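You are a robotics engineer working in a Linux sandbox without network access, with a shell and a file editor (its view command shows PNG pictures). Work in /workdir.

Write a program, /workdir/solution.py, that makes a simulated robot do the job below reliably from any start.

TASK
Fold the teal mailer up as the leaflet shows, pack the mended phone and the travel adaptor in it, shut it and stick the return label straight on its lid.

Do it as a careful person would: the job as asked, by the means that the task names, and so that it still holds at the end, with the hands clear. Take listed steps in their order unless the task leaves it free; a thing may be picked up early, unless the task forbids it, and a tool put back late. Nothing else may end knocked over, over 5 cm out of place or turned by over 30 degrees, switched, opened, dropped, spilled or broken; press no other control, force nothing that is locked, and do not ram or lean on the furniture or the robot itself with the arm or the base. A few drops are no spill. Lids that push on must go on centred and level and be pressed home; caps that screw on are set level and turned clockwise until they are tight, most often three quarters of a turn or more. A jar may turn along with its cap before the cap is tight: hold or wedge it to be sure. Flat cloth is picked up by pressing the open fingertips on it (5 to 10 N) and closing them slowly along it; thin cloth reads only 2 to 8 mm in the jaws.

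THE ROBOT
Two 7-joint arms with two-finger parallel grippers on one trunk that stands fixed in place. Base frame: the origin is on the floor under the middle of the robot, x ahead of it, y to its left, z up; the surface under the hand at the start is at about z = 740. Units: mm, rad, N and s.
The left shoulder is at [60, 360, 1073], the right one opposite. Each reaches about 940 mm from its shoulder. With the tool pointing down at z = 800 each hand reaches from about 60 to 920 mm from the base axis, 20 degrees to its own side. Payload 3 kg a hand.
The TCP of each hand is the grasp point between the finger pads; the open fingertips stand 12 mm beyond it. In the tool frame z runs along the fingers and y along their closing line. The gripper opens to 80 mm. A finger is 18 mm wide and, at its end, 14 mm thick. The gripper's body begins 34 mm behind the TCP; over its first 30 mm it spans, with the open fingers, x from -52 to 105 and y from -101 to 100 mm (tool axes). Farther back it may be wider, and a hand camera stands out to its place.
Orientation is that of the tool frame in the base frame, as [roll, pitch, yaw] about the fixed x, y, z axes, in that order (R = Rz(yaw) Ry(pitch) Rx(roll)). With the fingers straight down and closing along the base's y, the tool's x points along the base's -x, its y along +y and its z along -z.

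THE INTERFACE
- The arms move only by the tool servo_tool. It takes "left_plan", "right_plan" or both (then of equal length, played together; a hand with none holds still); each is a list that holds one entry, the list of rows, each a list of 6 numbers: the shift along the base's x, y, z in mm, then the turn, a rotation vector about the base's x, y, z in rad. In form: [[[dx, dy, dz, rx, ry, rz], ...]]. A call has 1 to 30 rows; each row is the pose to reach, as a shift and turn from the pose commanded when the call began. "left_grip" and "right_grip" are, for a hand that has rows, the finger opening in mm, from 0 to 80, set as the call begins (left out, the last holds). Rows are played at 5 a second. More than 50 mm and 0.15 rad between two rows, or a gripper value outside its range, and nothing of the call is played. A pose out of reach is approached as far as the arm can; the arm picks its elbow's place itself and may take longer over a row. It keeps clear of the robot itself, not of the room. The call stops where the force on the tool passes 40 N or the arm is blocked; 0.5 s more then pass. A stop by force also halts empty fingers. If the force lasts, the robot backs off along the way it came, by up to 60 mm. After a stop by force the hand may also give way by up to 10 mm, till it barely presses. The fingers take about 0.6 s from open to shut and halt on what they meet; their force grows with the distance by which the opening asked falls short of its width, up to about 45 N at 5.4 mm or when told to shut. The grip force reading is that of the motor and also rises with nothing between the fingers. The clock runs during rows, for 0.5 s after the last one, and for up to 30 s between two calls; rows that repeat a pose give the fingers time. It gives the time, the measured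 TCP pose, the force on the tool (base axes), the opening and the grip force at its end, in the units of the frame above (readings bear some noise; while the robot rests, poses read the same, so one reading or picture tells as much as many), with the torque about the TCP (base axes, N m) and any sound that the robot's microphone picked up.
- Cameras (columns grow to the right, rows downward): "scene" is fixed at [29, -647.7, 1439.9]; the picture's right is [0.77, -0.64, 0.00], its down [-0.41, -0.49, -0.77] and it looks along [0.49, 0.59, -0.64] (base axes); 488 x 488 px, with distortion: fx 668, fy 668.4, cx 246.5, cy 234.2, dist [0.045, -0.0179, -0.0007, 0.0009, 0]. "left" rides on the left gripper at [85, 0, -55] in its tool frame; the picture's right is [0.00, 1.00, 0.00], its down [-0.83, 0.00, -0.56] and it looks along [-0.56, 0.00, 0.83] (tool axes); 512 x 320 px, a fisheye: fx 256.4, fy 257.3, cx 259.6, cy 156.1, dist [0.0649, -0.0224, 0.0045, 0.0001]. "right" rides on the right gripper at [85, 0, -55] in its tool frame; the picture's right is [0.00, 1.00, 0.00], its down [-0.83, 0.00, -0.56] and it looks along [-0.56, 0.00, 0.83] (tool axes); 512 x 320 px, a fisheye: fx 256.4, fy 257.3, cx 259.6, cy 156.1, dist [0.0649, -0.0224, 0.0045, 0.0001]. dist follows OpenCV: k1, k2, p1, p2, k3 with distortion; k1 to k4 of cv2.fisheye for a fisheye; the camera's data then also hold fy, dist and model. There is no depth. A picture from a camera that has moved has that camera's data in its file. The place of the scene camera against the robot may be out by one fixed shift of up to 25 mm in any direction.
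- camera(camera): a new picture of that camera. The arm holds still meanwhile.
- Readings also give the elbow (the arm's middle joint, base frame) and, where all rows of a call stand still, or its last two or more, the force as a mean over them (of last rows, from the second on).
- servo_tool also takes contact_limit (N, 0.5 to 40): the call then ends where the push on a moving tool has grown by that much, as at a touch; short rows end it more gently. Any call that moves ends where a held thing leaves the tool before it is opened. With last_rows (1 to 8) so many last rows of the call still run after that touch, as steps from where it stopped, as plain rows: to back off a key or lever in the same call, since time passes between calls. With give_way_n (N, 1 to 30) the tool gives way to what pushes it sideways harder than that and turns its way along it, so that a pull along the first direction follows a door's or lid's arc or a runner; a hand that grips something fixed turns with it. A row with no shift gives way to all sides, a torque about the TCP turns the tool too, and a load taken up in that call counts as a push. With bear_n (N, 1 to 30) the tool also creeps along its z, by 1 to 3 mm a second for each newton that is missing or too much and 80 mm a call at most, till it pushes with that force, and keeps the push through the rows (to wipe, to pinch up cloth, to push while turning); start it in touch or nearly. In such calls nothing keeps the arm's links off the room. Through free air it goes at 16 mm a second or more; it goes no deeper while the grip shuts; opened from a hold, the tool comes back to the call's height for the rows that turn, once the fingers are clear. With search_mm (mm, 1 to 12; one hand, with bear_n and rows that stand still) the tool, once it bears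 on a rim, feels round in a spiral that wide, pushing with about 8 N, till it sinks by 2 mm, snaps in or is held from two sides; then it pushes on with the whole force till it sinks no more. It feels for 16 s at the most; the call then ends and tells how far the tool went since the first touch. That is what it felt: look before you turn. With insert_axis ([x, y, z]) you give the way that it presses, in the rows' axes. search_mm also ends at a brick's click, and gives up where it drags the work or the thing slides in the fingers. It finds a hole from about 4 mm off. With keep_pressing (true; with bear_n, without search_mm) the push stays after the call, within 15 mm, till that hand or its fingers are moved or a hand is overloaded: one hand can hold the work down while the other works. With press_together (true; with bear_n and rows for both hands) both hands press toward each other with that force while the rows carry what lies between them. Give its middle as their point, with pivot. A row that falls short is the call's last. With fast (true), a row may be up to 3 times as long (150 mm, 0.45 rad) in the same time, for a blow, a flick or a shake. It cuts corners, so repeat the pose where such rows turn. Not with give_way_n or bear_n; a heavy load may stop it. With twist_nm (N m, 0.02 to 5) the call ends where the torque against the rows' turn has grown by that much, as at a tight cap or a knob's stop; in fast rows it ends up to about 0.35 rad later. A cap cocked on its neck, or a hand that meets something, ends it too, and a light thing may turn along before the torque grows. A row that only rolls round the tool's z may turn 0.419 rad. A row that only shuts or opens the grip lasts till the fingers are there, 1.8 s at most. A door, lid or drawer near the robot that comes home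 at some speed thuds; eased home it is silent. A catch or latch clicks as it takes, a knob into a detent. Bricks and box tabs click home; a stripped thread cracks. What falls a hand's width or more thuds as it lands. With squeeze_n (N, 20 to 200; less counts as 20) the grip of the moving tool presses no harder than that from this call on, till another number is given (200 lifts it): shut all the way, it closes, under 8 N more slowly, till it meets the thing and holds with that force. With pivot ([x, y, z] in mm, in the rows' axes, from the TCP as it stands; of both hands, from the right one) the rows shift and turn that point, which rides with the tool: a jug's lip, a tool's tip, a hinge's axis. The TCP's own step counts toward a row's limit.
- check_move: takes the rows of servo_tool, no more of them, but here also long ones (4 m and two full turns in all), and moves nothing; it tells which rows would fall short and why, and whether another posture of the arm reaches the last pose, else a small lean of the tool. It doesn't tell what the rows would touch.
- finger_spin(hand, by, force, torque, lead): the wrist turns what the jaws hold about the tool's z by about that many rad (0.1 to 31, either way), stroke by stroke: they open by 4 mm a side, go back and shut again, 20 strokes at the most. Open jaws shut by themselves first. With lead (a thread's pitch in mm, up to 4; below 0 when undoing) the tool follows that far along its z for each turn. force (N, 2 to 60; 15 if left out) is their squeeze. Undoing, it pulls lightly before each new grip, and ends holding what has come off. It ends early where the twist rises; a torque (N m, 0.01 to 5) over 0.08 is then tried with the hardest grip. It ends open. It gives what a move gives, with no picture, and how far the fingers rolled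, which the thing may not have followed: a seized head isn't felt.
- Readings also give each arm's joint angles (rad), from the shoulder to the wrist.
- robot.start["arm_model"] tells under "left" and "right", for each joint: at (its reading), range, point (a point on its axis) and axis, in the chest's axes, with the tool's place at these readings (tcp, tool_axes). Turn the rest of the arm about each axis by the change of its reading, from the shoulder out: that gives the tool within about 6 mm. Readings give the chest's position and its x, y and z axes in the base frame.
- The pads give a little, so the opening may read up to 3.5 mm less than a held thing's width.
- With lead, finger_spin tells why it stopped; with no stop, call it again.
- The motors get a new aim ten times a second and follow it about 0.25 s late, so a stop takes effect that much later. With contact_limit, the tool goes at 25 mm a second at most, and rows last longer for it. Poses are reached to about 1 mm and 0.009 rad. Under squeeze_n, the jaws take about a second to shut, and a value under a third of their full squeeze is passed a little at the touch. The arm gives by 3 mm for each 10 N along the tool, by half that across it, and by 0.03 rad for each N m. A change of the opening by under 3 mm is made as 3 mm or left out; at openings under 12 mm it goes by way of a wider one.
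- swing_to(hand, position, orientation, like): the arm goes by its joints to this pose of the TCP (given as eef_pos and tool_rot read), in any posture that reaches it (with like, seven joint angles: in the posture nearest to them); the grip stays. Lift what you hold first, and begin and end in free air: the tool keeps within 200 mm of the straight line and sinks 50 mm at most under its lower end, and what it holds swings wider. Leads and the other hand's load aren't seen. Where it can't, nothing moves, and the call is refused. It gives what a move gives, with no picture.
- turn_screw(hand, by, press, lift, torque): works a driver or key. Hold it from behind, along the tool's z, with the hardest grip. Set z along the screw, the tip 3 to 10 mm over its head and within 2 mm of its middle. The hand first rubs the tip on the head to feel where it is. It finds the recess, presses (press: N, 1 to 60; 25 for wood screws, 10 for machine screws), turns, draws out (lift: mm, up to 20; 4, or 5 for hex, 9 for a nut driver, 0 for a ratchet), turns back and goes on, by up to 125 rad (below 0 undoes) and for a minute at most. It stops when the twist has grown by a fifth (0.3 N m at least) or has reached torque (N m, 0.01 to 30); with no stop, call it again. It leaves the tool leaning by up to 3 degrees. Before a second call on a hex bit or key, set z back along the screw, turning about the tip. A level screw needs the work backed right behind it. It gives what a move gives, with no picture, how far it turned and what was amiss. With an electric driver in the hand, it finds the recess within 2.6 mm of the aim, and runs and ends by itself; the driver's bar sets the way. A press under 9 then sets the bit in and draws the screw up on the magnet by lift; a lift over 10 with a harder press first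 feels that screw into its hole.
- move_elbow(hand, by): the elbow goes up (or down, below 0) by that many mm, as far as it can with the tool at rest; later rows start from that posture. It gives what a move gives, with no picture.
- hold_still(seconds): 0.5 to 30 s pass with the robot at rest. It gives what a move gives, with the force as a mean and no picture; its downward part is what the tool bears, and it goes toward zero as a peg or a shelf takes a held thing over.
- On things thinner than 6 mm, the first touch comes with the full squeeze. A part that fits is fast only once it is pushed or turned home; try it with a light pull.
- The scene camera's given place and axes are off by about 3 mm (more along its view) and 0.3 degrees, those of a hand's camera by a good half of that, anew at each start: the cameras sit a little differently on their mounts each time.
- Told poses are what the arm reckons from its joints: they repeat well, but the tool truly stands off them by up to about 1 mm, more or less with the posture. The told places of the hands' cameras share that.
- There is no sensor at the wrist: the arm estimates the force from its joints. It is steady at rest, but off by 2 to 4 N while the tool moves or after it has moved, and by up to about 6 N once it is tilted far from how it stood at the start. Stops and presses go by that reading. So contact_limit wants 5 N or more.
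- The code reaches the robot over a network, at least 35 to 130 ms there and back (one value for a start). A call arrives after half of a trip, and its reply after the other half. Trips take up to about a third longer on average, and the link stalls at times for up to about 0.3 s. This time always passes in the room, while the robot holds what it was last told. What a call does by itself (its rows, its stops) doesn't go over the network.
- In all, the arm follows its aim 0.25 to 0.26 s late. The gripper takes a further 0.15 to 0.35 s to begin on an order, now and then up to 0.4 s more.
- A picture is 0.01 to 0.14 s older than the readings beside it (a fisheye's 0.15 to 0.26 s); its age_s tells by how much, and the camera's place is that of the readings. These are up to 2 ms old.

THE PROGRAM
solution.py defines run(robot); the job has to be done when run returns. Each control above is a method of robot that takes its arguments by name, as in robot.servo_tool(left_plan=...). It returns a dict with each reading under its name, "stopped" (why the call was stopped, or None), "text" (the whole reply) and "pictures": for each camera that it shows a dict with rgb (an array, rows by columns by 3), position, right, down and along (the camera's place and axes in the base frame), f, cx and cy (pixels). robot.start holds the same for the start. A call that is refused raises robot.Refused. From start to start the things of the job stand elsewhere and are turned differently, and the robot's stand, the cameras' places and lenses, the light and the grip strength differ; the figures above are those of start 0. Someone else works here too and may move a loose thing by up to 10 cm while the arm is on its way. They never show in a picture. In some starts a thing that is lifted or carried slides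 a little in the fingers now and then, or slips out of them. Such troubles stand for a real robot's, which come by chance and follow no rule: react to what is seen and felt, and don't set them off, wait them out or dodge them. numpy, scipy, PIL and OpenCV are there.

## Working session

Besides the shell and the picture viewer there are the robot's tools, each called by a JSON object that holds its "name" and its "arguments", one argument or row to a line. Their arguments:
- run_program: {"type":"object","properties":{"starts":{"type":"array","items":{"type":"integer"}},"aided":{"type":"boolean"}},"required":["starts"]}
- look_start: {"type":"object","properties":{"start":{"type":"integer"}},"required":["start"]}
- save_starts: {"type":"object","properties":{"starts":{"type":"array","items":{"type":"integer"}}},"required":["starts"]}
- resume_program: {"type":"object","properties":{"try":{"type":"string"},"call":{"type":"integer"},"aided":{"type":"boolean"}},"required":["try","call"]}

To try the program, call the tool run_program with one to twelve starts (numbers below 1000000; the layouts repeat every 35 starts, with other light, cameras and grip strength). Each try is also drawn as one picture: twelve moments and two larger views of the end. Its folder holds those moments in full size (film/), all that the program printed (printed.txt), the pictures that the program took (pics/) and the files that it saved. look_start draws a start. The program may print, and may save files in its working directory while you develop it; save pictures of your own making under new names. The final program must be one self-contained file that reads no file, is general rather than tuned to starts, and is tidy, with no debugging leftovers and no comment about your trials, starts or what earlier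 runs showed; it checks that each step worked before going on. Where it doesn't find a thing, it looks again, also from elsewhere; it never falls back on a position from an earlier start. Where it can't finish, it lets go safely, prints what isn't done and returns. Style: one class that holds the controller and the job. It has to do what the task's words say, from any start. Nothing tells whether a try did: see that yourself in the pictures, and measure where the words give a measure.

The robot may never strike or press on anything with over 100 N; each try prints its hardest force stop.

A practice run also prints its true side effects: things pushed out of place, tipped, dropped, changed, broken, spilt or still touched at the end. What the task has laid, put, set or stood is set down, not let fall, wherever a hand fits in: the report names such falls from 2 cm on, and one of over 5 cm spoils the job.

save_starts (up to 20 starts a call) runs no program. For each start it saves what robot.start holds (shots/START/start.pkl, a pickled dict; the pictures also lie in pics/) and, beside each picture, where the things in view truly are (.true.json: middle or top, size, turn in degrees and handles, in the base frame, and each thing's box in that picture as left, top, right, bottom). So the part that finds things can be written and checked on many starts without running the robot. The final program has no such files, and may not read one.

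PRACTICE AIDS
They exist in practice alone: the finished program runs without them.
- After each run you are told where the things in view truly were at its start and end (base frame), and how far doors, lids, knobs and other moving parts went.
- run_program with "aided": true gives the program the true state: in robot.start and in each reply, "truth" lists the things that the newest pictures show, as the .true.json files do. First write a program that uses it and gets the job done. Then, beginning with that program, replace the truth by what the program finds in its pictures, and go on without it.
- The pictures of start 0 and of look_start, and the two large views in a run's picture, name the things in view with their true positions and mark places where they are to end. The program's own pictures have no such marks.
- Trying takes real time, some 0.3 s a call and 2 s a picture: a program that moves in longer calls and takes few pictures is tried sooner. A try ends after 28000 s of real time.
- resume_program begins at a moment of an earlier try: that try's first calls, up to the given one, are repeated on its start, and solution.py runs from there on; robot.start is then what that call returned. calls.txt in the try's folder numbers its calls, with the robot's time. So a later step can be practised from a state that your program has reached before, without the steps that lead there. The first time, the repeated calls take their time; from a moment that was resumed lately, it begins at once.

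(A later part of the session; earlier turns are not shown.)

```bash
cd /workdir && ls && wc -l src/*.py && cat src/a_head.py src/b_arms.py
```

```text
arms.py
bring.py
cl.py
clr.py
ctl.py
dev.py
devlib.py
e1.py
e2.py
e3.py
e4.py
e5.py
ed.py
exp.py
exp1.py
fitc.py
foot.py
g1.py
jl.py
job.py
job_D.py
job_h2.py
job_keep.py
job_s10.py
job_s11.py
job_s7a.py
job_s7b.py
job_s8a.py
job_s9a.py
job_s9b.py
job_tent.py
job_v1.py
kin.py
lg.py
lg.sh
lib0.py
loc.py
mk.py
mk2.py
mom.py
mont.py
o.sh
off.py
oo.sh
pics
runs
shots
sim.py
solution.py
src
start0
t1.py
t10.py
t2.py
t3.py
t4.py
t5.py
t6.py
t7.py
t8.py
t9.py
t_vis.py
t_vis2.py
truth.py
v
vis.py
  176 src/a_head.py
  201 src/b_arms.py
  253 src/c_eyes.py
  341 src/d_scene.py
  531 src/e_job.py
 1502 total
"""Folds the teal mailer, packs the phone and the adaptor, shuts it and sticks the label on.

Lengths are in mm and angles in degrees. Poses are 4 x 4 matrices. The mailer's own frame has
its origin on the table under the middle of its base, x to its right and y toward its lid.
"""
from heapq import heappop, heappush
from itertools import product
from types import SimpleNamespace

import cv2
import numpy as np
from numpy.linalg import inv, norm
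from scipy.ndimage import map_coordinates
from scipy.spatial.transform import Rotation

SIDE = {'left': -1, 'right': 1}
OTHER = {'left': 'right', 'right': 'left'}


def vec(*values):
    return np.array(values, float)


def sind(angle):
    return np.sin(np.radians(angle))


def cosd(angle):
    return np.cos(np.radians(angle))


def wrap(angle):
    return (angle + 180) % 360 - 180


def at(x=0, y=0, z=0):
    pose = np.eye(4)
    pose[:3, 3] = x, y, z
    return pose


def turn(rotation_vector):
    pose = np.eye(4)
    pose[:3, :3] = cv2.Rodrigues(np.radians(vec(*rotation_vector)))[0]
    return pose


def rx(angle):
    return turn((angle, 0, 0))


def ry(angle):
    return turn((0, angle, 0))


def rz(angle):
    return turn((0, 0, angle))


def flat(x, y, yaw):
    return at(x, y) @ rz(yaw)


def yaw_of(pose):
    return np.degrees(np.arctan2(pose[..., 1, 0], pose[..., 0, 0]))


def apply(pose, points):
    """Carries 2D or 3D points by a pose, or by a stack of poses."""
    n = np.shape(points)[-1]
    moved = points @ np.swapaxes(pose[..., :n, :n], -1, -2)
    return moved + (pose[:n, 3] if pose.ndim == 2 else pose[:, None, :n, 3])


def step_to(a, b):
    """The shift and the turn (a rotation vector in rad) that lead from pose a to pose b."""
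    spin = Rotation.from_matrix(b[:3, :3] @ a[:3, :3].T).as_rotvec()
    return np.r_[b[:3, 3] - a[:3, 3], spin]


def between(a, b, share):
    step = step_to(a, b) * share
    pose = turn(np.degrees(step[3:])) @ a
    pose[:3, 3] = a[:3, 3] + step[:3]
    return pose


def tool(camera, tilt=0):
    """Fingers down with the camera toward this azimuth; tilt raises the view to that side."""
    return rz(camera - 180) @ ry(tilt) @ np.diag([-1.0, 1, -1, 1])


def put(point, attitude, spot=(0, 0, 12)):
    """The tool pose that brings a spot of the hand (the fingertips) to a point."""
    return at(*point[:3]) @ attitude @ at(*-vec(*spot))


def mirror(pose, side):
    """A tool pose at the mailer's right, or its mirror image at the left."""
    return np.diag([side, 1, 1, 1.0]) @ pose @ np.diag([1, side, 1, 1.0])


def loop(corners, step=6):
    """Points along a polygon, counterclockwise."""
    corners = np.array(corners, float)
    if cv2.contourArea(corners.astype(np.float32), True) < 0:
        corners = corners[::-1]
    return np.vstack([np.linspace(a, b, int(norm(b - a) / step) + 2)[:-1]
                      for a, b in zip(corners, np.roll(corners, -1, 0))])


def rect(x0, x1, y0, y1):
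    return [(x0, y0), (x1, y0), (x1, y1), (x0, y1)]


def rounded(hx, hy, r):
    return [((hx - r) * np.sign(cosd(q + 45)) + r * cosd(q + a),
             (hy - r) * np.sign(sind(q + 45)) + r * sind(q + a))
            for q in range(0, 360, 90) for a in (0, 45, 90)]


def raised(points, z):
    return np.c_[points, np.full(len(points), z)]


def gap(points, pose, half):
    """How far points lie outside a rectangle on the table (below 0 inside it)."""
    q = np.abs(apply(inv(pose), points)) - half
    return norm(np.maximum(q, 0), axis=-1) + np.minimum(q.max(-1), 0)


def blank_panels():
    """Each panel of the blank: its parent, a point and the axis of its crease, its outline."""
    def both(half):
        return half + [(-x, y) for x, y in half[::-1]]

    ear = [(84.9, 54.7), (129, 54.7), (132.4, 58), (132.4, 97), (106.5, 111.3), (84.9, 113)]
    wing = [(76.9, 117), (85, 118), (100, 126), (115, 141), (130, 160), (130, 189), (76.9, 206)]
    inner = [(158.1, -48.5), (219.5, -45.5), (219.5, 45.5), (158.1, 48.5)]
    panels = {
        'base': (None, (0, 0), (0, 0), rect(-88.3, 88.3, -51.5, 51.5)),
        'front': ('base', (0, -51.5), (-1, 0),
                  both([(85, -51.5), (85, -114), (11, -114), (8, -106), (2, -103)])),
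        'back': ('base', (0, 51.5), (1, 0), rect(-85, 85, 51.5, 114.5)),
        'lid': ('back', (0, 114.5), (1, 0), rect(-77, 77, 114.5, 214.1)),
        'flap': ('lid', (0, 214.1), (1, 0),
                 both([(71.5, 214.1), (71.5, 245), (68, 257), (59, 266.5), (46, 270)]))}
    for hand, side in SIDE.items():
        for name, parent, crease, outline in (
                ('front ear', 'front', 84.9, np.multiply(ear, (1, -1))),
                ('back ear', 'back', 84.9, ear),
                ('wing', 'lid', 76.9, wing),
                ('outer', 'base', 88.3, rect(88.3, 151.3, -53, 53)),
                ('top', hand + ' outer', 151.3, rect(151.3, 158.1, -48.5, 48.5)),
                ('inner', hand + ' top', 158.1, inner)):
            panels[f'{hand} {name}'] = (parent, (side * crease, 0), (0, -side),
                                        np.multiply(outline, (side, 1)))
    return {name: (parent, vec(*point, 0), vec(*axis, 0), loop(outline))
            for name, (parent, point, axis, outline) in panels.items()}


PANELS = blank_panels()
BLANK = np.vstack([panel[3] for panel in PANELS.values()])
# The outline of a hand and its camera, seen along the fingers.
HAND = [(-28, -102), (28, -102), (28, -20), (107, -20), (107, 20), (28, 20), (28, 102), (-28, 102)]
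# The loose things: half sizes, corner radius, height of the top, and the colour they show by.
THINGS = {'phone': (vec(28.5, 60), 8, 16, 'orange'),
          'adaptor': (vec(21, 23), 4, 22, 'bright'),
          'label': (vec(44, 32), 1, 75.3, 'bright')}


class Trouble(Exception):
    """A step did not work."""


class MailerJob:
    """Controls the robot and does the job."""

    TABLE = 740
    CELL = 3

    def __init__(self, robot):
        self.robot = robot
        self.last = robot.start
        self.arm_model = robot.start.get('arm_model')
        self.chest = at(*robot.start['chest position'])
        self.chest[:3, :3] = np.transpose(robot.start['chest axes'])
        self.aim = {hand: self.pose(hand) for hand in SIDE}
        self.mount = {hand: np.eye(4) for hand in SIDE}
        self.grid = np.stack(np.meshgrid(np.arange(200.0, 1050, self.CELL),
                                         np.arange(-600.0, 780, self.CELL), indexing='ij'), -1)
        self.box = at(z=self.TABLE)
        self.folds = {}
        self.things = {}
        self.travel_height = 950
        self.clicked = False

    # ---------------------------------------------------------------- moving

    def pose(self, hand):
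        pose = at(*self.last[hand + '_eef_pos'])
        pose[:3, :3] = Rotation.from_euler('xyz', self.last[hand + '_tool_rot']).as_matrix()
        return pose

    def here(self, hand):
        """The pose that a hand was last sent to, in the mailer's frame."""
        return inv(self.box) @ self.aim[hand]

    def force(self, hand):
        return vec(*self.last[hand + '_ft_force'])

    def width(self, hand):
        return self.last[hand + '_width']

    def rows_along(self, paths, step, turn_step):
        """Cuts the hands' paths into rows that keep in step and slow down at the end."""
        count = max(len(path) for path in paths.values())
        paths = {hand: [self.aim[hand]] + path + path[-1:] * (count - len(path))
                 for hand, path in paths.items()}
        legs = np.array([[step_to(a, b) for a, b in zip(path, path[1:])]
                         for path in paths.values()])
        lengths = norm(legs[..., :3], axis=2).max(0)
        angles = np.degrees(norm(legs[..., 3:], axis=2).max(0))
        cost = np.maximum(np.maximum(lengths / step, angles / turn_step), 1e-6)
        marks = np.r_[0, np.cumsum(cost)]
        tail = vec(0, 0.12, 0.42, 1.02) if lengths[-1] / cost[-1] > 12 else vec(0)
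        tail = marks[-1] - tail[tail < marks[-1]][::-1]
        rows = []
        for mark in np.r_[np.linspace(0, tail[0], int(tail[0] - 1e-6) + 2)[1:-1], tail]:
            leg = min(np.searchsorted(marks, mark, 'right') - 1, count - 1)
            rows.append({hand: between(path[leg], path[leg + 1], (mark - marks[leg]) / cost[leg])
                         for hand, path in paths.items()})
        return rows

    def go(self, paths, grips=None, step=45, turn_step=8, hold=0, frame=None, load=False,
           **options):
        """Moves hands through poses (in the mailer's frame unless another is given).

        With load, the call's stop for a thing that has left the jaws raises Trouble.
        """
        frame = self.box if frame is None else frame
        paths = {hand: list(frame @ np.reshape(path, (-1, 4, 4))) for hand, path in paths.items()}
        rows = self.rows_along(paths, step, turn_step)
        rows += rows[-1:] * hold
        restarts = 0
        while rows:
            count = 20 if len(rows) > 30 else len(rows)
            plans = {hand: np.array([step_to(self.aim[hand], row[hand]) for row in rows[:count]])
                     for hand in paths}
            far = np.max([norm(plan[:, 3:], axis=1) for plan in plans.values()], 0) > 2.9
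            count = max(far.argmax(), 1) if far.any() else count
            self.last = self.robot.servo_tool(
                **{hand + '_plan': [plan[:count].tolist()] for hand, plan in plans.items()},
                **{hand + '_grip': grip for hand, grip in (grips or {}).items()}, **options)
            stopped, short = self.last['stopped'], 'out of reach' in self.last['text']
            self.clicked |= 'click' in self.last['text']
            for hand in paths:
                astray = stopped or short or 'bear_n' in options
                self.aim[hand] = self.pose(hand) if astray else rows[count - 1][hand]
            misses = [max(norm(step_to(self.aim[hand], row[hand]) * vec(1, 1, 1, 90, 90, 90))
                          for hand in paths) for row in rows[:count]]
            if stopped and 'held thing' in stopped and not load and restarts < 4:
                restarts, count = restarts + 1, np.argmin(misses)
            elif stopped and 'contact_limit' in options:
                return
            elif stopped or (short and misses[-1] > 4):
                raise Trouble(stopped or 'a pose is out of reach')
            rows = rows[count:]

    def move(self, hand, path, grip=None, **options):
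        self.go({hand: path}, None if grip is None else {hand: grip}, **options)

    def jaws(self, hand, grip, hold=3):
        self.move(hand, self.here(hand), grip, hold=hold)

    def lift(self, hand, by, grip=None, **options):
        self.move(hand, at(z=by) @ self.here(hand), grip, **options)

    def withdraw(self, hand, by):
        self.move(hand, self.here(hand) @ at(z=-by))

    def rise(self, hand, height):
        if self.aim[hand][2, 3] < height - 1:
            self.lift(hand, height - self.aim[hand][2, 3])

    # ---------------------------------------------------------------- postures

    def links(self, hand, joints):
        """For many sets of joint angles: the tool's place and axes, the joints' points and axes."""
        model, points, axes = self.arm_model[hand], [], []
        chain = np.tile(self.chest, (len(joints), 1, 1))
        for angle, rest, point, axis in zip(joints.T, model['at'], np.array(model['point']),
                                            np.array(model['axis'])):
            points.append(chain[:, :3, :3] @ point + chain[:, :3, 3])
            axes.append(chain[:, :3, :3] @ axis)
            link = np.tile(np.eye(4), (len(joints), 1, 1))
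            link[:, :3, :3] = Rotation.from_rotvec(np.outer(angle - rest, axis)).as_matrix()
            link[:, :3, 3] = point - link[:, :3, :3] @ point
            chain = chain @ link
        return (chain[:, :3, :3] @ model['tcp'] + chain[:, :3, 3],
                chain[:, :3, :3] @ np.transpose(model['tool_axes']),
                np.stack(points, 1), np.stack(axes, 1))

    def track(self, hand, joints, pose, rounds):
        """Draws many sets of joint angles toward a tool pose; gives them and their misses."""
        for _ in range(rounds):
            place, attitude, points, axes = self.links(hand, joints)
            miss = np.c_[(pose[:3, 3] - place) / 400,
                         Rotation.from_matrix(pose[:3, :3] @ attitude.swapaxes(1, 2)).as_rotvec()]
            effect = np.concatenate([np.cross(axes, place[:, None] - points) / 400, axes], 2)
            damped = effect.swapaxes(1, 2) @ effect + 1e-3 * np.eye(6)
            change = (effect @ np.linalg.solve(damped, miss[..., None]))[..., 0]
            joints = joints + change / np.maximum(1, np.abs(change).max(1, keepdims=True) / 0.4)
        return joints, norm(miss, axis=1)

    def arm_balls(self, hand, joints):
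        """Middles of balls along an arm from its elbow to its hand."""
        place, attitude, points, axes = self.links(hand, joints)
        elbow, wrist, along = points[:, 3], points[:, 4], attitude[:, :, 2]
        return np.stack([elbow, (elbow + wrist) / 2, (elbow + 3 * wrist) / 4, wrist,
                         wrist - 70 * axes[:, 5], wrist - 45 * axes[:, 5] + (elbow - wrist) / 3,
                         place - 235 * along, place - 150 * along], 1)

    def posture_for(self, hand, path):
        """The joint angles from which an arm follows a path best, and their score.

        They keep off the joints' ends, the other arm and the table, with the elbow outside.
        """
        low, high = np.transpose(self.arm_model[hand]['range'])
        now = vec(*self.last[hand + '_joint angles'])
        scatter = np.random.default_rng(0).normal(0, 1, (150, 7)) * (1, 0.6, 1, 0.2, 0.9, 0.5, 1.6)
        joints = np.vstack([now, vec(0.3, 0.2, 0.1, 2.2, 0, 0.7, -0.7) + scatter])
        joints = self.track(hand, joints, path[0], 30)[0]
        first = joints = (joints - (low + high) / 2 + np.pi) % (2 * np.pi) - np.pi + (low + high) / 2
        other = self.arm_balls(OTHER[hand], np.array([self.last[OTHER[hand] + '_joint angles']]))[0]
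        margin, outside, free = (np.full(len(joints), enough) for enough in (0.4, 330.0, 60.0))
        for a, b in zip(path[:1] + path, path):
            step = step_to(a, b)
            count = int(max(norm(step[:3]) / 40, np.degrees(norm(step[3:])) / 8)) + 1
            for k in range(count):
                joints, miss = self.track(hand, joints, between(a, b, (k + 1) / count), 3)
                balls = self.arm_balls(hand, joints)
                room = np.minimum(joints - low - 0.35 * np.eye(7)[3], high - joints).min(1)
                margin = np.minimum(margin, room - 20 * np.maximum(miss - 0.005, 0))
                sideways = -SIDE[hand] * balls[:, 0, 1]
                outside = np.min([outside, sideways, 880 - sideways, balls[:, 0, 2] - 850], 0)
                free = np.min([free, norm(balls[:, :, None] - other, axis=3).min((1, 2)) - 110,
                               balls[:, :6, 2].min(1) - self.TABLE - 65], 0)
        score = margin + outside / 600 + free / 100 - 0.03 * norm(first - now, axis=1)
        return first[score.argmax()], score.max()

    def reach(self, hand, path, grip=None, height=None, frame=None):
        """Takes a hand from above to the first pose of a path, in a posture that suits all of it."""
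        height = height or self.travel_height
        path = list((self.box if frame is None else frame) @ np.array(path))
        top = at(z=max(height - path[0][2, 3], 0)) @ path[0]
        self.rise(hand, height)
        for out in (0, 100, 200, 50, 150):
            stage = at(0, -SIDE[hand] * out, out / 4) @ top
            posture, _ = self.posture_for(hand, [stage, top] + path)
            try:
                self.last = self.robot.swing_to(
                    hand=hand, position=stage[:3, 3].tolist(), like=posture.tolist(),
                    orientation=Rotation.from_matrix(stage[:3, :3]).as_euler('xyz').tolist())
            except self.robot.Refused:
                continue
            self.aim[hand] = self.pose(hand)
            if self.last['stopped']:
                raise Trouble(self.last['stopped'])
            break
        self.move(hand, [top, path[0]], grip, frame=np.eye(4))

    def home(self, hand):
        """Puts a hand out of the way on its own side."""
        y = self.box[1, 3] / 2 - SIDE[hand] * 300
        self.reach(hand, [at(540, y, 980) @ tool(180)], frame=np.eye(4))
```

```bash
cd /workdir && cat src/e_job.py
```

```text
    # ---------------------------------------------------------------- holding the mailer

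    def look(self, hand, **doubts):
        """Measures the mailer with a free hand's camera, from that hand's side.

        Folds that have just been made are given as (likely angle, doubt); side_ is that side.
        """
        doubts = {name.replace('side_', hand + '_').replace('_', ' '): value
                  for name, value in doubts.items()}
        self.folds.update({name: angle for name, (angle, _) in doubts.items()})
        for place in (at(150, 20, 215), at(130, 50, 270)):
            self.reach(hand, [mirror(place @ tool(0, 12), SIDE[hand])])
            if self.measure([self.picture(hand)], {name: d for name, (_, d) in doubts.items()}):
                return
        raise Trouble('the mailer does not look as it should')

    def demand(self, name, low, high):
        if not low <= self.folds[name] <= high:
            raise Trouble(f'the {name} panel stands at {self.folds[name]:.0f} degrees')

    def check_pinch(self, hand, low=1.2, high=5.5):
        if not low < self.width(hand) < high:
            raise Trouble(f'the {hand} hand has missed the card')

    def pin(self, hand, pose, force):
        """Presses the card onto the table with shut fingertips."""
        self.reach(hand, [at(z=9) @ pose], 0)
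        free = self.force(hand)[2]
        self.move(hand, at(z=-1.5) @ pose, step=3)
        deeper = np.clip((force - self.force(hand)[2] + free) / 3, 0, 5)
        self.move(hand, at(z=-1.5 - deeper) @ pose, step=1.5)

    @staticmethod
    def on_front(x, angle, up, camera=0, lean=0):
        """A grip on the front wall at that angle, x toward the left and up from its crease."""
        return (at(0, -51.5, 1.5) @ rz(180) @ rx(angle) @ at(x, up) @ rx(-90) @ ry(lean)
                @ tool(camera))

    def front_grip(self, hand, x, lean, up=46, angle=90):
        return mirror(self.on_front(x, angle, up, lean=lean), -SIDE[hand])

    def hold_front(self, hand, grip, opening, then=()):
        """Pinches the front wall from above; a wide opening also gathers it when it leans out."""
        wide = at(y=-14 * (opening > 50)) @ grip
        self.reach(hand, [at(z=50) @ wide, grip, *then], opening)
        self.move(hand, at(z=-4) @ wide, step=20)
        self.move(hand, [at(z=-2) @ wide, at(z=-1) @ grip], 0, step=5, hold=2)
        self.check_pinch(hand)
        self.folds['front'] = 90

    def release(self, hand, opening):
        """Opens from a hard pinch. Card can cling to a pad then; a second pinch frees it."""
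        for grip in (14, 0, opening):
            self.jaws(hand, grip)

    def let_go(self, hand):
        self.release(hand, 30)
        self.move(hand, [at(0, -8, 30) @ self.here(hand), at(0, -40, 70) @ self.here(hand)])

    def shift_to(self, x, y):
        """The motion, in its own frame, that sets the mailer square at a place."""
        return inv(self.box) @ at(x, y, self.TABLE) @ rz(-90)

    def drag(self, hand, y):
        shift = self.shift_to(530, y)
        self.move(hand, shift @ self.here(hand), step=20, load=True)
        self.box = self.box @ shift

    @staticmethod
    def prod(hand, x, y, z, front=0, out=0):
        """Fingertips at a point on that hand's side, leaning to the front and outward."""
        return mirror(put((x, y, z), ry(out) @ rx(front) @ tool(270)), SIDE[hand])

    # ---------------------------------------------------------------- folding

    def fold_front(self):
        """Takes the front wall where it reaches over the edge and creases it."""
        hand = 'right'

        def grip(angle):
            return self.on_front(-50, angle, 47, 180)

        def under(out, z):
            return put((50, -114 - out, 1.5 + z), at(*-grip(50)[:3, 3]) @ grip(50), (0, 22, -10))

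        self.pin('left', put((-70, 10, 0), tool(0, 30), (-9, 0, 12)), 16)
        self.reach(hand, [under(45, 60), under(45, -7), grip(50), grip(115)], 44)
        self.move(hand, [under(45, -7), under(2, -7)], step=20)
        self.move(hand, grip(50), step=10)
        self.jaws(hand, 0)
        self.check_pinch(hand)
        self.home('left')
        self.move(hand, [grip(a) for a in range(49, 125, 5)], turn_step=6)
        self.move(hand, [grip(a) for a in range(120, 79, -10)])
        self.move(hand, at(y=50) @ grip(80))
        self.box = self.box @ at(y=50)
        self.move(hand, [grip(73), grip(66)])
        self.release(hand, 30)
        self.withdraw(hand, 60)
        self.look(hand, front=(56, 12))
        self.demand('front', 35, 90)

    def fold_back(self):
        """Tips the base up about the back wall's crease while the lid stays on the table."""
        hand, other = 'right', 'left'

        def grip(tip, angle, y=0, z=-2):
            return (at(0, y + 51.5, z + 1.5) @ rx(-tip) @ at(0, -51.5, -1.5)
                    @ self.front_grip(hand, 64, 20, angle=angle))

        swing = [grip(*way) for way in ((10, 84, 2), (20, 78, 2), (32, 68, 3), (45, 57, 3),
                                        (58, 46, 4), (70, 36, 4), (82, 26, 4), (95, 15, 4),
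                                        (108, 5, 4))]
        press = [grip(*way) for way in ((118, 1, 14), (128, 0, 22), (139, 0, 29))]
        shift = self.shift_to(max(self.edge - 30, 430), self.left_line)
        self.hold_front(hand, self.front_grip(hand, 64, 20, angle=88), 66,
                        shift @ np.array([grip(0, 84)] + swing + press))
        self.move(hand, shift @ grip(0, 84, 0, 0), step=25, load=True)
        self.box = self.box @ shift
        self.pin(other, mirror(put((45, 195, 0), rx(-12) @ tool(0, -20), (9, 0, 12)), -1), 20)
        self.move(hand, swing, step=12, turn_step=6, load=True)
        self.lift(other, 20)
        self.move(other, [at(*way) @ self.here(other) for way in ((-60, 30, 10), (-140, 30, 100))])
        self.home(other)
        self.move(hand, press, step=12, turn_step=6, load=True)
        self.last = self.robot.hold_still(seconds=9)
        self.box = self.box @ at(y=25)
        down = [grip(tip, 90 - 0.75 * tip, 0, 8) for tip in range(72, -1, -12)]
        self.move(hand, [grip(130, 4), grip(115, 12), grip(100, 20), grip(85, 29, 0, 3)] + down[:4],
                  step=20, load=True)
        shift = self.shift_to(530, self.left_line)
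        self.move(hand, shift @ np.array(down[4:] + [grip(0, 91, 0, -1)]), step=25, load=True)
        self.box = self.box @ shift
        self.look(other, back=(69, 10), lid=(0, 8))
        self.demand('back', 50, 95)

    def fold_ears(self, hand):
        """Turns both ears of a side in, and pushes them on till they stay."""
        def pinch(end, angle):
            crease = at(0, 51.5 * end, 1.5) @ rx(-2 * (end > 0)) @ at(84.9) @ rz(-end * angle)
            attitude = ry(36) @ tool(0) if end > 0 else ry(3) @ tool(180)
            return mirror(crease @ put((34, 0, 30), attitude), SIDE[hand])

        def push(end, x, z=28):
            return self.prod(hand, x, 3 + 24 * end, z, 12, 20)

        for end, above, opening in ((-1, at(z=55), 30), (1, at(SIDE[hand] * 55, 0, 40), 46)):
            self.reach(hand, [above @ pinch(end, 0)] + [pinch(end, a) for a in (0, 45, 90)]
                       + [push(end, 41)], opening)
            self.move(hand, pinch(end, 0), step=15)
            self.jaws(hand, 0)
            self.check_pinch(hand)
            self.move(hand, [pinch(end, angle) for angle in range(10, 91, 10)], turn_step=6)
            self.release(hand, 26)
            self.move(hand, [push(end, 72), push(end, 41)], step=8, hold=25)
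            self.move(hand, [push(end, 74), push(end, 90, 85)], step=20)
        self.folds.update({hand + ' front ear': 83, hand + ' back ear': 82})

    def left_ears(self):
        self.fold_ears('left')
        self.hold_front('left', self.front_grip('left', 58, 17), 40)
        self.let_go('right')

    def right_ears(self):
        self.rise('right', 950)
        self.drag('left', self.right_line)
        self.look('right')
        self.fold_ears('right')

    def raise_side(self, hand):
        """Lifts the mailer a little, slips the fingers under its side flap and creases it up."""
        other, held = OTHER[hand], self.here(OTHER[hand])

        def tips(*ways):
            return [mirror(put(way, rx(40) @ tool(90)), SIDE[hand]) for way in ways]

        self.reach(hand, tips((208, -70, 70), (205, -20, 30), (131, -30, 98)), 0, 900)
        self.go({hand: tips((208, -70, 32)), other: at(0, 15, 62) @ held}, step=15)
        self.move(hand, tips((208, -15, 30), (206, -15, 42)), step=15)
        self.go({hand: tips((203, -30, 48)), other: held}, step=15)
        self.move(hand, tips((195, -30, 58), (179, -30, 74), (157, -30, 90), (131, -30, 98),
                             (104, -30, 98)), step=15, hold=20)
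        self.move(hand, tips((131, -30, 98), (165, -30, 80), (175, -85, 80), (175, -85, 150)),
                  step=25)
        self.check_pinch(other)
        self.look(hand, side_outer=(45, 10))
        self.demand(hand + ' outer', 28, 80)

    def raise_right(self):
        self.raise_side('right')

    def clamp_left(self):
        """Gathers the front and back walls upright in the left jaws and presses the mailer down."""
        hand, bear = 'left', dict(bear_n=20, insert_axis=[0, 0, -1])

        def wedge(angle, roll):
            corner = apply(at(-88, 51.5, 1.5) @ rx(angle - 90), vec(0, -38, 50.8))
            return put(corner, rx(-roll) @ mirror(ry(78) @ tool(180), -1), (-9, -45, 0))

        self.hold_front('right', self.front_grip('right', 35, 0), 40)
        self.let_go(hand)
        self.look(hand)
        self.reach(hand, [at(-50, 0, 8) @ wedge(64, 16), at(z=8) @ wedge(64, 16), wedge(90, 0)], 62)
        self.move(hand, at(z=7) @ wedge(64, 16), step=15)
        self.move(hand, [wedge(a, 16) for a in range(64, 91, 2)] + [wedge(90, 0)],
                  step=3, turn_step=3, hold=3, **bear)
        self.move(hand, at(0, 3, -1.5) @ self.here(hand), 46, hold=6, keep_pressing=True, **bear)
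        self.let_go('right')
        self.look('right', back=(89, 4))
        self.demand('back', 82, 97)

    def roll_side(self, hand):
        """Rolls a side flap over the ears and presses its tab into the slot."""
        def push(x, z, out):
            return self.prod(hand, x, -10, z, 4, out)

        def curl(x, z, out):
            return push(x, z, out) @ at(y=-27 * SIDE[hand])

        def astride(x, z):
            return self.prod(hand, x, -10, z)

        over = [curl(*way) for way in ((71, 93, 25), (63, 79, 25), (57, 68, 23), (52, 56, 15),
                                       (50, 42, 7))] + [astride(76, 28)]
        self.reach(hand, [push(225, 45, 35), push(135, 97, 22)] + over, 0)
        self.move(hand, [push(195, 55, 35), push(165, 80, 28), push(135, 95, 22), push(112, 95, 22)],
                  step=15)
        self.jaws(hand, 40)
        self.move(hand, over, step=6, turn_step=4)
        self.clicked = False
        for opening, x in ((20, 82), (0, 85)):
            self.move(hand, astride(x, 28), opening, step=2, hold=4)
        self.check_pinch(hand, 6, 14)
        self.move(hand, astride(85, 28), 14, hold=4)
        self.move(hand, astride(84.5, 20), step=2)
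        self.move(hand, astride(85, 20), 10, hold=5)
        for z in (17, 14, 11):
            self.move(hand, astride(85, z), step=1.5)
        self.move(hand, astride(85, 22), 30, hold=3)
        self.lift(hand, 70)
        self.folds.update({f'{hand} {name}': 90 for name in
                           ('outer', 'top', 'inner', 'front ear', 'back ear')}, back=90)

    def roll_right(self):
        self.roll_side('right')
        self.aim['left'] = self.pose('left')
        clamp = self.here('left')
        self.move('left', at(0, -3, 3) @ clamp, 58, hold=3)
        self.move('left', [at(-30, -3, 12) @ clamp, at(-60, -3, 60) @ clamp])
        self.home('left')
        self.look('right', side_outer=(90, 8), side_inner=(90, 8))
        self.demand('right outer', 84, 96)

    def raise_left(self):
        self.hold_front('right', self.front_grip('right', 58, 17, 50), 40)
        self.drag('right', self.left_line)
        self.raise_side('left')

    def roll_left(self):
        self.roll_side('left')
        self.look('left', side_outer=(90, 8), side_inner=(90, 8))
        self.demand('left outer', 84, 96)

    # ---------------------------------------------------------------- packing

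    def open_lid(self):
        """Bends the lid back with the hand's body, to make room for packing."""
        def tips(*ways):
            return [put((-40, y, z), ry(-8) @ tool(180)) for y, z in ways]

        self.reach('left', tips((-62, 76), (10, 76), (10, 28)), 0)
        self.move('left', tips((-20, 76), (10, 70), (10, 28)), step=10, hold=20)
        self.move('left', tips((10, 70), (-10, 110)), step=15)
        self.look('left', lid=(-44, 10))
        self.demand('lid', -80, -25)

    def pack(self, name, grips, way, base):
        """Carries a thing into the box and sees that it lies there, base above the table."""
        way = [at(-170, 0, 50) @ way[0], at(z=60) @ way[0]] + way
        self.carry_thing(name, grips, lambda grip: list(self.box @ np.array(way)))
        self.look('left', lid=(-46, 10))
        self.reach('left', [at(-70, -10, 170) @ tool(180, 5)], 80)
        seen = self.find_thing(name, [self.picture('left')], base,
                               gap(self.grid, self.box, vec(80, 50)) < 0)
        if seen is None:
            raise Trouble(f'the {name} is not to be seen in the box')
        self.things[name] = seen

    def pack_phone(self):
        grip = put((-47, 0, 6), ry(-12) @ tool(180))
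        self.pack('phone', [rz(a) @ grip for a in (90, 270)],
                  [put((x, 0, z), ry(4) @ tool(180)) for x, z in ((-72, 88), (-50, 74), (-50, 37))], 3)

    def pack_adaptor(self):
        self.pack('adaptor', [put((0, 0, 13), tool(a)) for a in range(0, 360, 90)],
                  [put((-35, 11, z), tool(180)) for z in (85, 50, 33)], 19)

    # ---------------------------------------------------------------- shutting

    @staticmethod
    def lid(angle):
        """The lid's frame (y up the lid, z out of its inside), 0 upright and 90 shut."""
        return at(0, 51.5, 64.5) @ rx(90 + angle)

    def fold_wing(self, hand, leaning):
        """Sweeps a wing over with one finger from behind and squeezes it onto the lid."""
        crease = at(76.9, 58) @ rz(-90)
        attitude = self.lid(-4) @ crease @ rz(18) @ rx(-90) @ tool(180)
        attitude[:3, 3] = 0
        finger = (0, np.sign(attitude[:3, 1] @ self.lid(-4)[:3, 2]) * 35, 12)

        def tip(angle, out, ahead):
            return mirror(put(apply(self.lid(angle) @ crease, vec(0, out, ahead)), attitude, finger),
                          SIDE[hand])

        path = [tip(leaning, 75, -16), tip(leaning, 33, -16), tip((leaning - 4) / 2, 33, -5)]
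        path += [tip(-4, *way) for way in ((33, 5), (24, 22), (8, 32), (-8, 33), (-22, 30))]
        self.reach(hand, path, 56)
        self.move(hand, path[1:4], step=12)
        self.move(hand, path[4:], step=8)
        self.move(hand, tip(-4, -22, 33), 0, hold=40)
        self.jaws(hand, 64)
        self.withdraw(hand, 70)
        self.folds.update({hand + ' wing': 100, 'lid': -22})

    def square_wing(self, hand):
        """Pinches a wing square to the lid."""
        pinch = self.prod(hand, 77, 52, 133, 12)
        self.reach(hand, [at(0, -8, 40) @ pinch, pinch], 44)
        self.move(hand, pinch, step=15)
        self.move(hand, pinch, 0, hold=3)
        self.check_pinch(hand)
        self.jaws(hand, 44)
        self.move(hand, at(0, -8, 40) @ pinch, step=15)
        self.folds[hand + ' wing'] = 90

    def left_wing(self):
        self.fold_wing('left', -52)
        self.square_wing('left')

    def right_wing(self):
        self.let_go('right')
        self.home('right')
        self.look('left', lid=(-24, 10))
        self.hold_front('left', self.front_grip('left', 35, 0, 53), 36)
        self.fold_wing('right', -35)

    def hold_side(self):
        """Changes to a hold on the left wall, out of the way of the lid and its flap."""
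        hand = 'left'
        self.home('right')
        self.let_go(hand)
        self.look(hand, lid=(-22, 10))
        grip = self.prod(hand, 85, -24, 42, 25)
        self.reach(hand, [at(z=45) @ grip, grip], 28)
        self.move(hand, grip, step=10)
        self.jaws(hand, 0)
        self.check_pinch(hand, 6, 14)
        self.square_wing('right')

    def fold_flap(self):
        hand = 'right'

        def grip(lid, flap, up=45):
            return (self.lid(lid) @ at(25, 99.6) @ rx(flap) @ at(y=up) @ rx(-90) @ ry(20) @ tool(0))

        bend = [grip(-20 - 0.4 * flap, flap) for flap in range(0, 121, 15)]
        self.reach(hand, [grip(-18, 8, 90), grip(-18, 8)] + bend, 64)
        self.move(hand, grip(-20, 4), step=15)
        self.jaws(hand, 0)
        self.check_pinch(hand)
        self.move(hand, bend[1:], step=12, turn_step=5, hold=35)
        self.move(hand, [grip(-55, 98), grip(-35, 64)], step=12, turn_step=5)
        self.release(hand, 40)
        self.withdraw(hand, 45)

    def shut_lid(self):
        """Takes lid and flap as a gable between open jaws, steers the flap in and presses home."""
        hand = 'right'

        def finger(point, lean, offset):
            return put(point, rx(lean) @ ry(8) @ tool(0), (0, offset, 12))

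        def on_flap(lid, flap, up, off):
            return apply(self.lid(lid) @ at(15, 99.6) @ rx(flap), vec(0, up, -1.5 - off))

        def sweep(lid, flap, off=0):
            over = lid + flap > 90
            return finger(on_flap(lid, flap, 49 - 11 * over, off), 0, 45 - 12 * over)

        def gable(lid, lean, opening=38, flap=119):
            a = np.radians(lid - lean)
            b = np.radians(180 - flap) - a
            depth = (38 - 1.5 / np.cos(a) - 1.5 / np.cos(b)) / (np.tan(a) + np.tan(b))
            return finger(on_flap(lid, flap, depth / np.cos(b) + 1.5 * np.tan(b), 0), lean,
                          opening / 2)

        def press(lid, opening=62):
            return finger(apply(self.lid(lid), vec(15, 68, -1.5)), 30, -opening / 2)

        self.move(hand, at(z=40) @ sweep(-35, 66, 8), 64)
        self.move(hand, [sweep(-35, 66, 8), sweep(-26, 78), sweep(-18, 90)], step=8)
        self.move(hand, [sweep(-20, 105), sweep(-25, 115)], step=6)
        self.move(hand, [gable(-12, -8, 64, 118), gable(0, -12, 64)], step=5)
        for opening in (50, 38):
            self.move(hand, gable(0, -12, opening), opening, step=3, hold=2)
        self.jaws('left', 28)
        self.move('left', [at(*way) @ self.here('left') for way in ((0, -10, 32), (-70, -50, 60))],
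                  step=20)
        self.home('left')
        for lids in ((10, 20, 30), (40, 50), (56, 62)):
            self.move(hand, [gable(lid, max(lid - 30, lid / 2 - 12)) for lid in lids],
                      step=8, turn_step=4)
        self.move(hand, press(65, 50), 50, step=3)
        self.move(hand, press(70), 62, step=3)
        self.move(hand, [press(78), press(86)], step=4)
        self.move(hand, press(91), step=1.5)
        self.move(hand, press(96), step=1, hold=40)
        self.lift(hand, 60)
        self.folds['flap'] = 88
        self.look(hand, lid=(90, 8))
        self.demand('lid', 85, 97)

    # ---------------------------------------------------------------- the label

    @staticmethod
    def on_label(bend, opening=0, out=2, z=0, tilt=0):
        """A pinch on the label's near left corner, in the frame of the label lying flat.

        Its near third is bent up by bend, and the rest is tilted up about its far edge.
        """
        tab = 21.3 + out
        return put((-36, 32 - 42.7 * cosd(tilt) - tab * cosd(bend),
                    z + 42.7 * sind(tilt) + tab * sind(bend)), rx(42) @ tool(0), (0, opening / 2, 1))

    def take_label(self):
        """Bends the label's free corner up, pinches it and twists it off the liner."""
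        hand, pinch = 'right', self.on_label
        for _ in range(4):
            self.reach(hand, [self.things['label'] @ at(10, -80, 200) @ tool(270, 10)], 80,
                       frame=np.eye(4))
            self.things['label'] = self.seek('label', [self.picture(hand)])
            frame = self.things['label'] @ at(z=THINGS['label'][2])
            self.reach(hand, [pinch(0, 26, 30, 40), pinch(0, 26, 24, -5), pinch(45)], 26, frame=frame)
            seen = self.fit_thing('label', [self.picture(hand)], self.things['label'])
            if seen is not None and norm(step_to(seen, self.things['label'])[:2]) < 4:
                break
        self.move(hand, [pinch(0, 26, 24, -5), pinch(0, 26, 0, -5)], step=10, frame=frame)
        self.move(hand, [pinch(bend, 26, bend / 30) for bend in (0, 15, 30, 43)], step=3, frame=frame)
        free = self.force(hand)
        self.move(hand, pinch(45, 12, 1), 12, step=3, frame=frame)
        self.move(hand, pinch(48), 0, step=2, hold=4, frame=frame)
        middle = at(*pinch(48)[:3, 3])
        for twist in (3, 3, 4, 5, 3, 6, 4, 7):
            for y, z in ((-5, 2), (-3, 8), (-3, 14)):
                self.move(hand, at(0, y, z) @ middle @ ry(twist) @ inv(middle) @ pinch(48),
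                          step=2, turn_step=2, hold=3, frame=frame)
                if z > 2 and norm(self.force(hand) - free) > 6.5:
                    break
            else:
                self.move(hand, at(0, -10, 60) @ pinch(48), step=15, frame=frame)
                return
            self.move(hand, at(0, 1, -1) @ pinch(48), step=3, frame=frame)
        raise Trouble('the label does not come off')

    def label_offset(self, place):
        """How the label that is being laid lies against its place, as the left camera sees it."""
        outline = raised(loop(rect(-44, 44, -10, 32), 3), 0)
        x, share, _ = self.fit(
            [self.picture('left')],
            lambda x: [apply(place @ flat(*x[:3]) @ at(y=32) @ rx(-12 - x[3]) @ at(y=-32), outline)],
            (6, 6, 8, 4), 'bright', (12, 9, 6, 4, 3, 3))
        if share < 0.3:
            raise Trouble('the label is not in the hand')
        return flat(*x[:3])

    def stick_label(self):
        """Lays the label on the lid, tacks it with the left hand and presses all of it on."""
        hand, other = 'right', 'left'

        def lay(*tilts):
            return [self.on_label(48, tilt=tilt) for tilt in tilts]

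        def tack(x, y, z):
            return put((x, y, z), rx(-30) @ tool(90), (9, 0, 12))

        place = frame = self.box @ at(20, 1, 64.5)
        self.reach(hand, [at(z=50) @ lay(52)[0], *lay(0)], frame=frame)
        self.reach(other, [at(35, 110, 150) @ tool(270, 34)], 80, frame=place)
        for last in (False, False, True):
            self.move(hand, at(z=6) @ lay(52)[0], step=15, frame=frame)
            self.move(hand, lay(52, 40, 30, 20, 10), step=4, frame=frame)
            offset = self.label_offset(place)
            if last or (norm(offset[:2, 3]) < 3.5 and abs(yaw_of(offset)) < 1.5):
                break
            self.move(hand, lay(30, 52), step=8, frame=frame)
            frame = place @ inv(offset) @ inv(place) @ frame
        self.move(hand, lay(4), step=4, frame=frame)
        self.move(other, at(-130, 110, 170) @ tool(270, 10), frame=place)
        self.reach(other, [tack(-110, 90, 70), tack(-20, 40, 30), tack(-20, 24, 0)], 0, frame=place)
        self.move(other, [tack(-20, 40, 30), tack(-20, 24, 8)], step=15, frame=place)
        self.move(other, tack(-20, 24, -3), step=2, hold=3, frame=place)
        self.move(hand, self.on_label(48, 8, 4, 1, 4), 8, step=2, hold=3, frame=frame)
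        self.move(hand, self.on_label(48, 8, 22, 1, 4), step=3, frame=frame)
        clear = self.on_label(48, 8, 60, 1, 4)
        self.move(hand, [clear, at(150, -20, 30) @ clear], frame=frame)
        self.home(hand)
        self.lift(other, 30)
        self.move(other, put((0, 0, 12), tool(90)), step=20, frame=place)
        for y, way in ((21, 1), (0, -1), (-21, 1)):
            for x in (-29 * way, 0, 29 * way):
                self.move(other, put((x, y, 5), tool(90)), step=12, frame=place)
                self.move(other, put((x, y, y / 25 - 4), tool(90)), step=2.5, hold=1, frame=place)
                self.lift(other, 9)
        self.look(other, lid=(90, 8))
        self.demand('lid', 85, 97)
        base = at(20, 1, 64.5 - THINGS['label'][2])
        seen = self.fit_thing('label', [self.picture(other)], self.box @ base)
        if seen is None or abs(yaw_of(inv(self.box) @ seen)) > 5:
            raise Trouble('the label does not lie straight on the lid')
        self.home(other)

    def clear_table(self):
        self.lay_out()
        for name in sorted(('phone', 'adaptor'), key=lambda name: -self.things[name][0, 3]):
            self.park(name)

    STEPS = ['survey', 'clear_table', 'bring_blank', 'fold_front', 'fold_back', 'left_ears',
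             'right_ears', 'raise_right', 'clamp_left', 'roll_right', 'raise_left', 'roll_left',
             'open_lid', 'pack_phone', 'pack_adaptor', 'left_wing', 'right_wing', 'hold_side',
             'fold_flap', 'shut_lid', 'take_label', 'stick_label']
```

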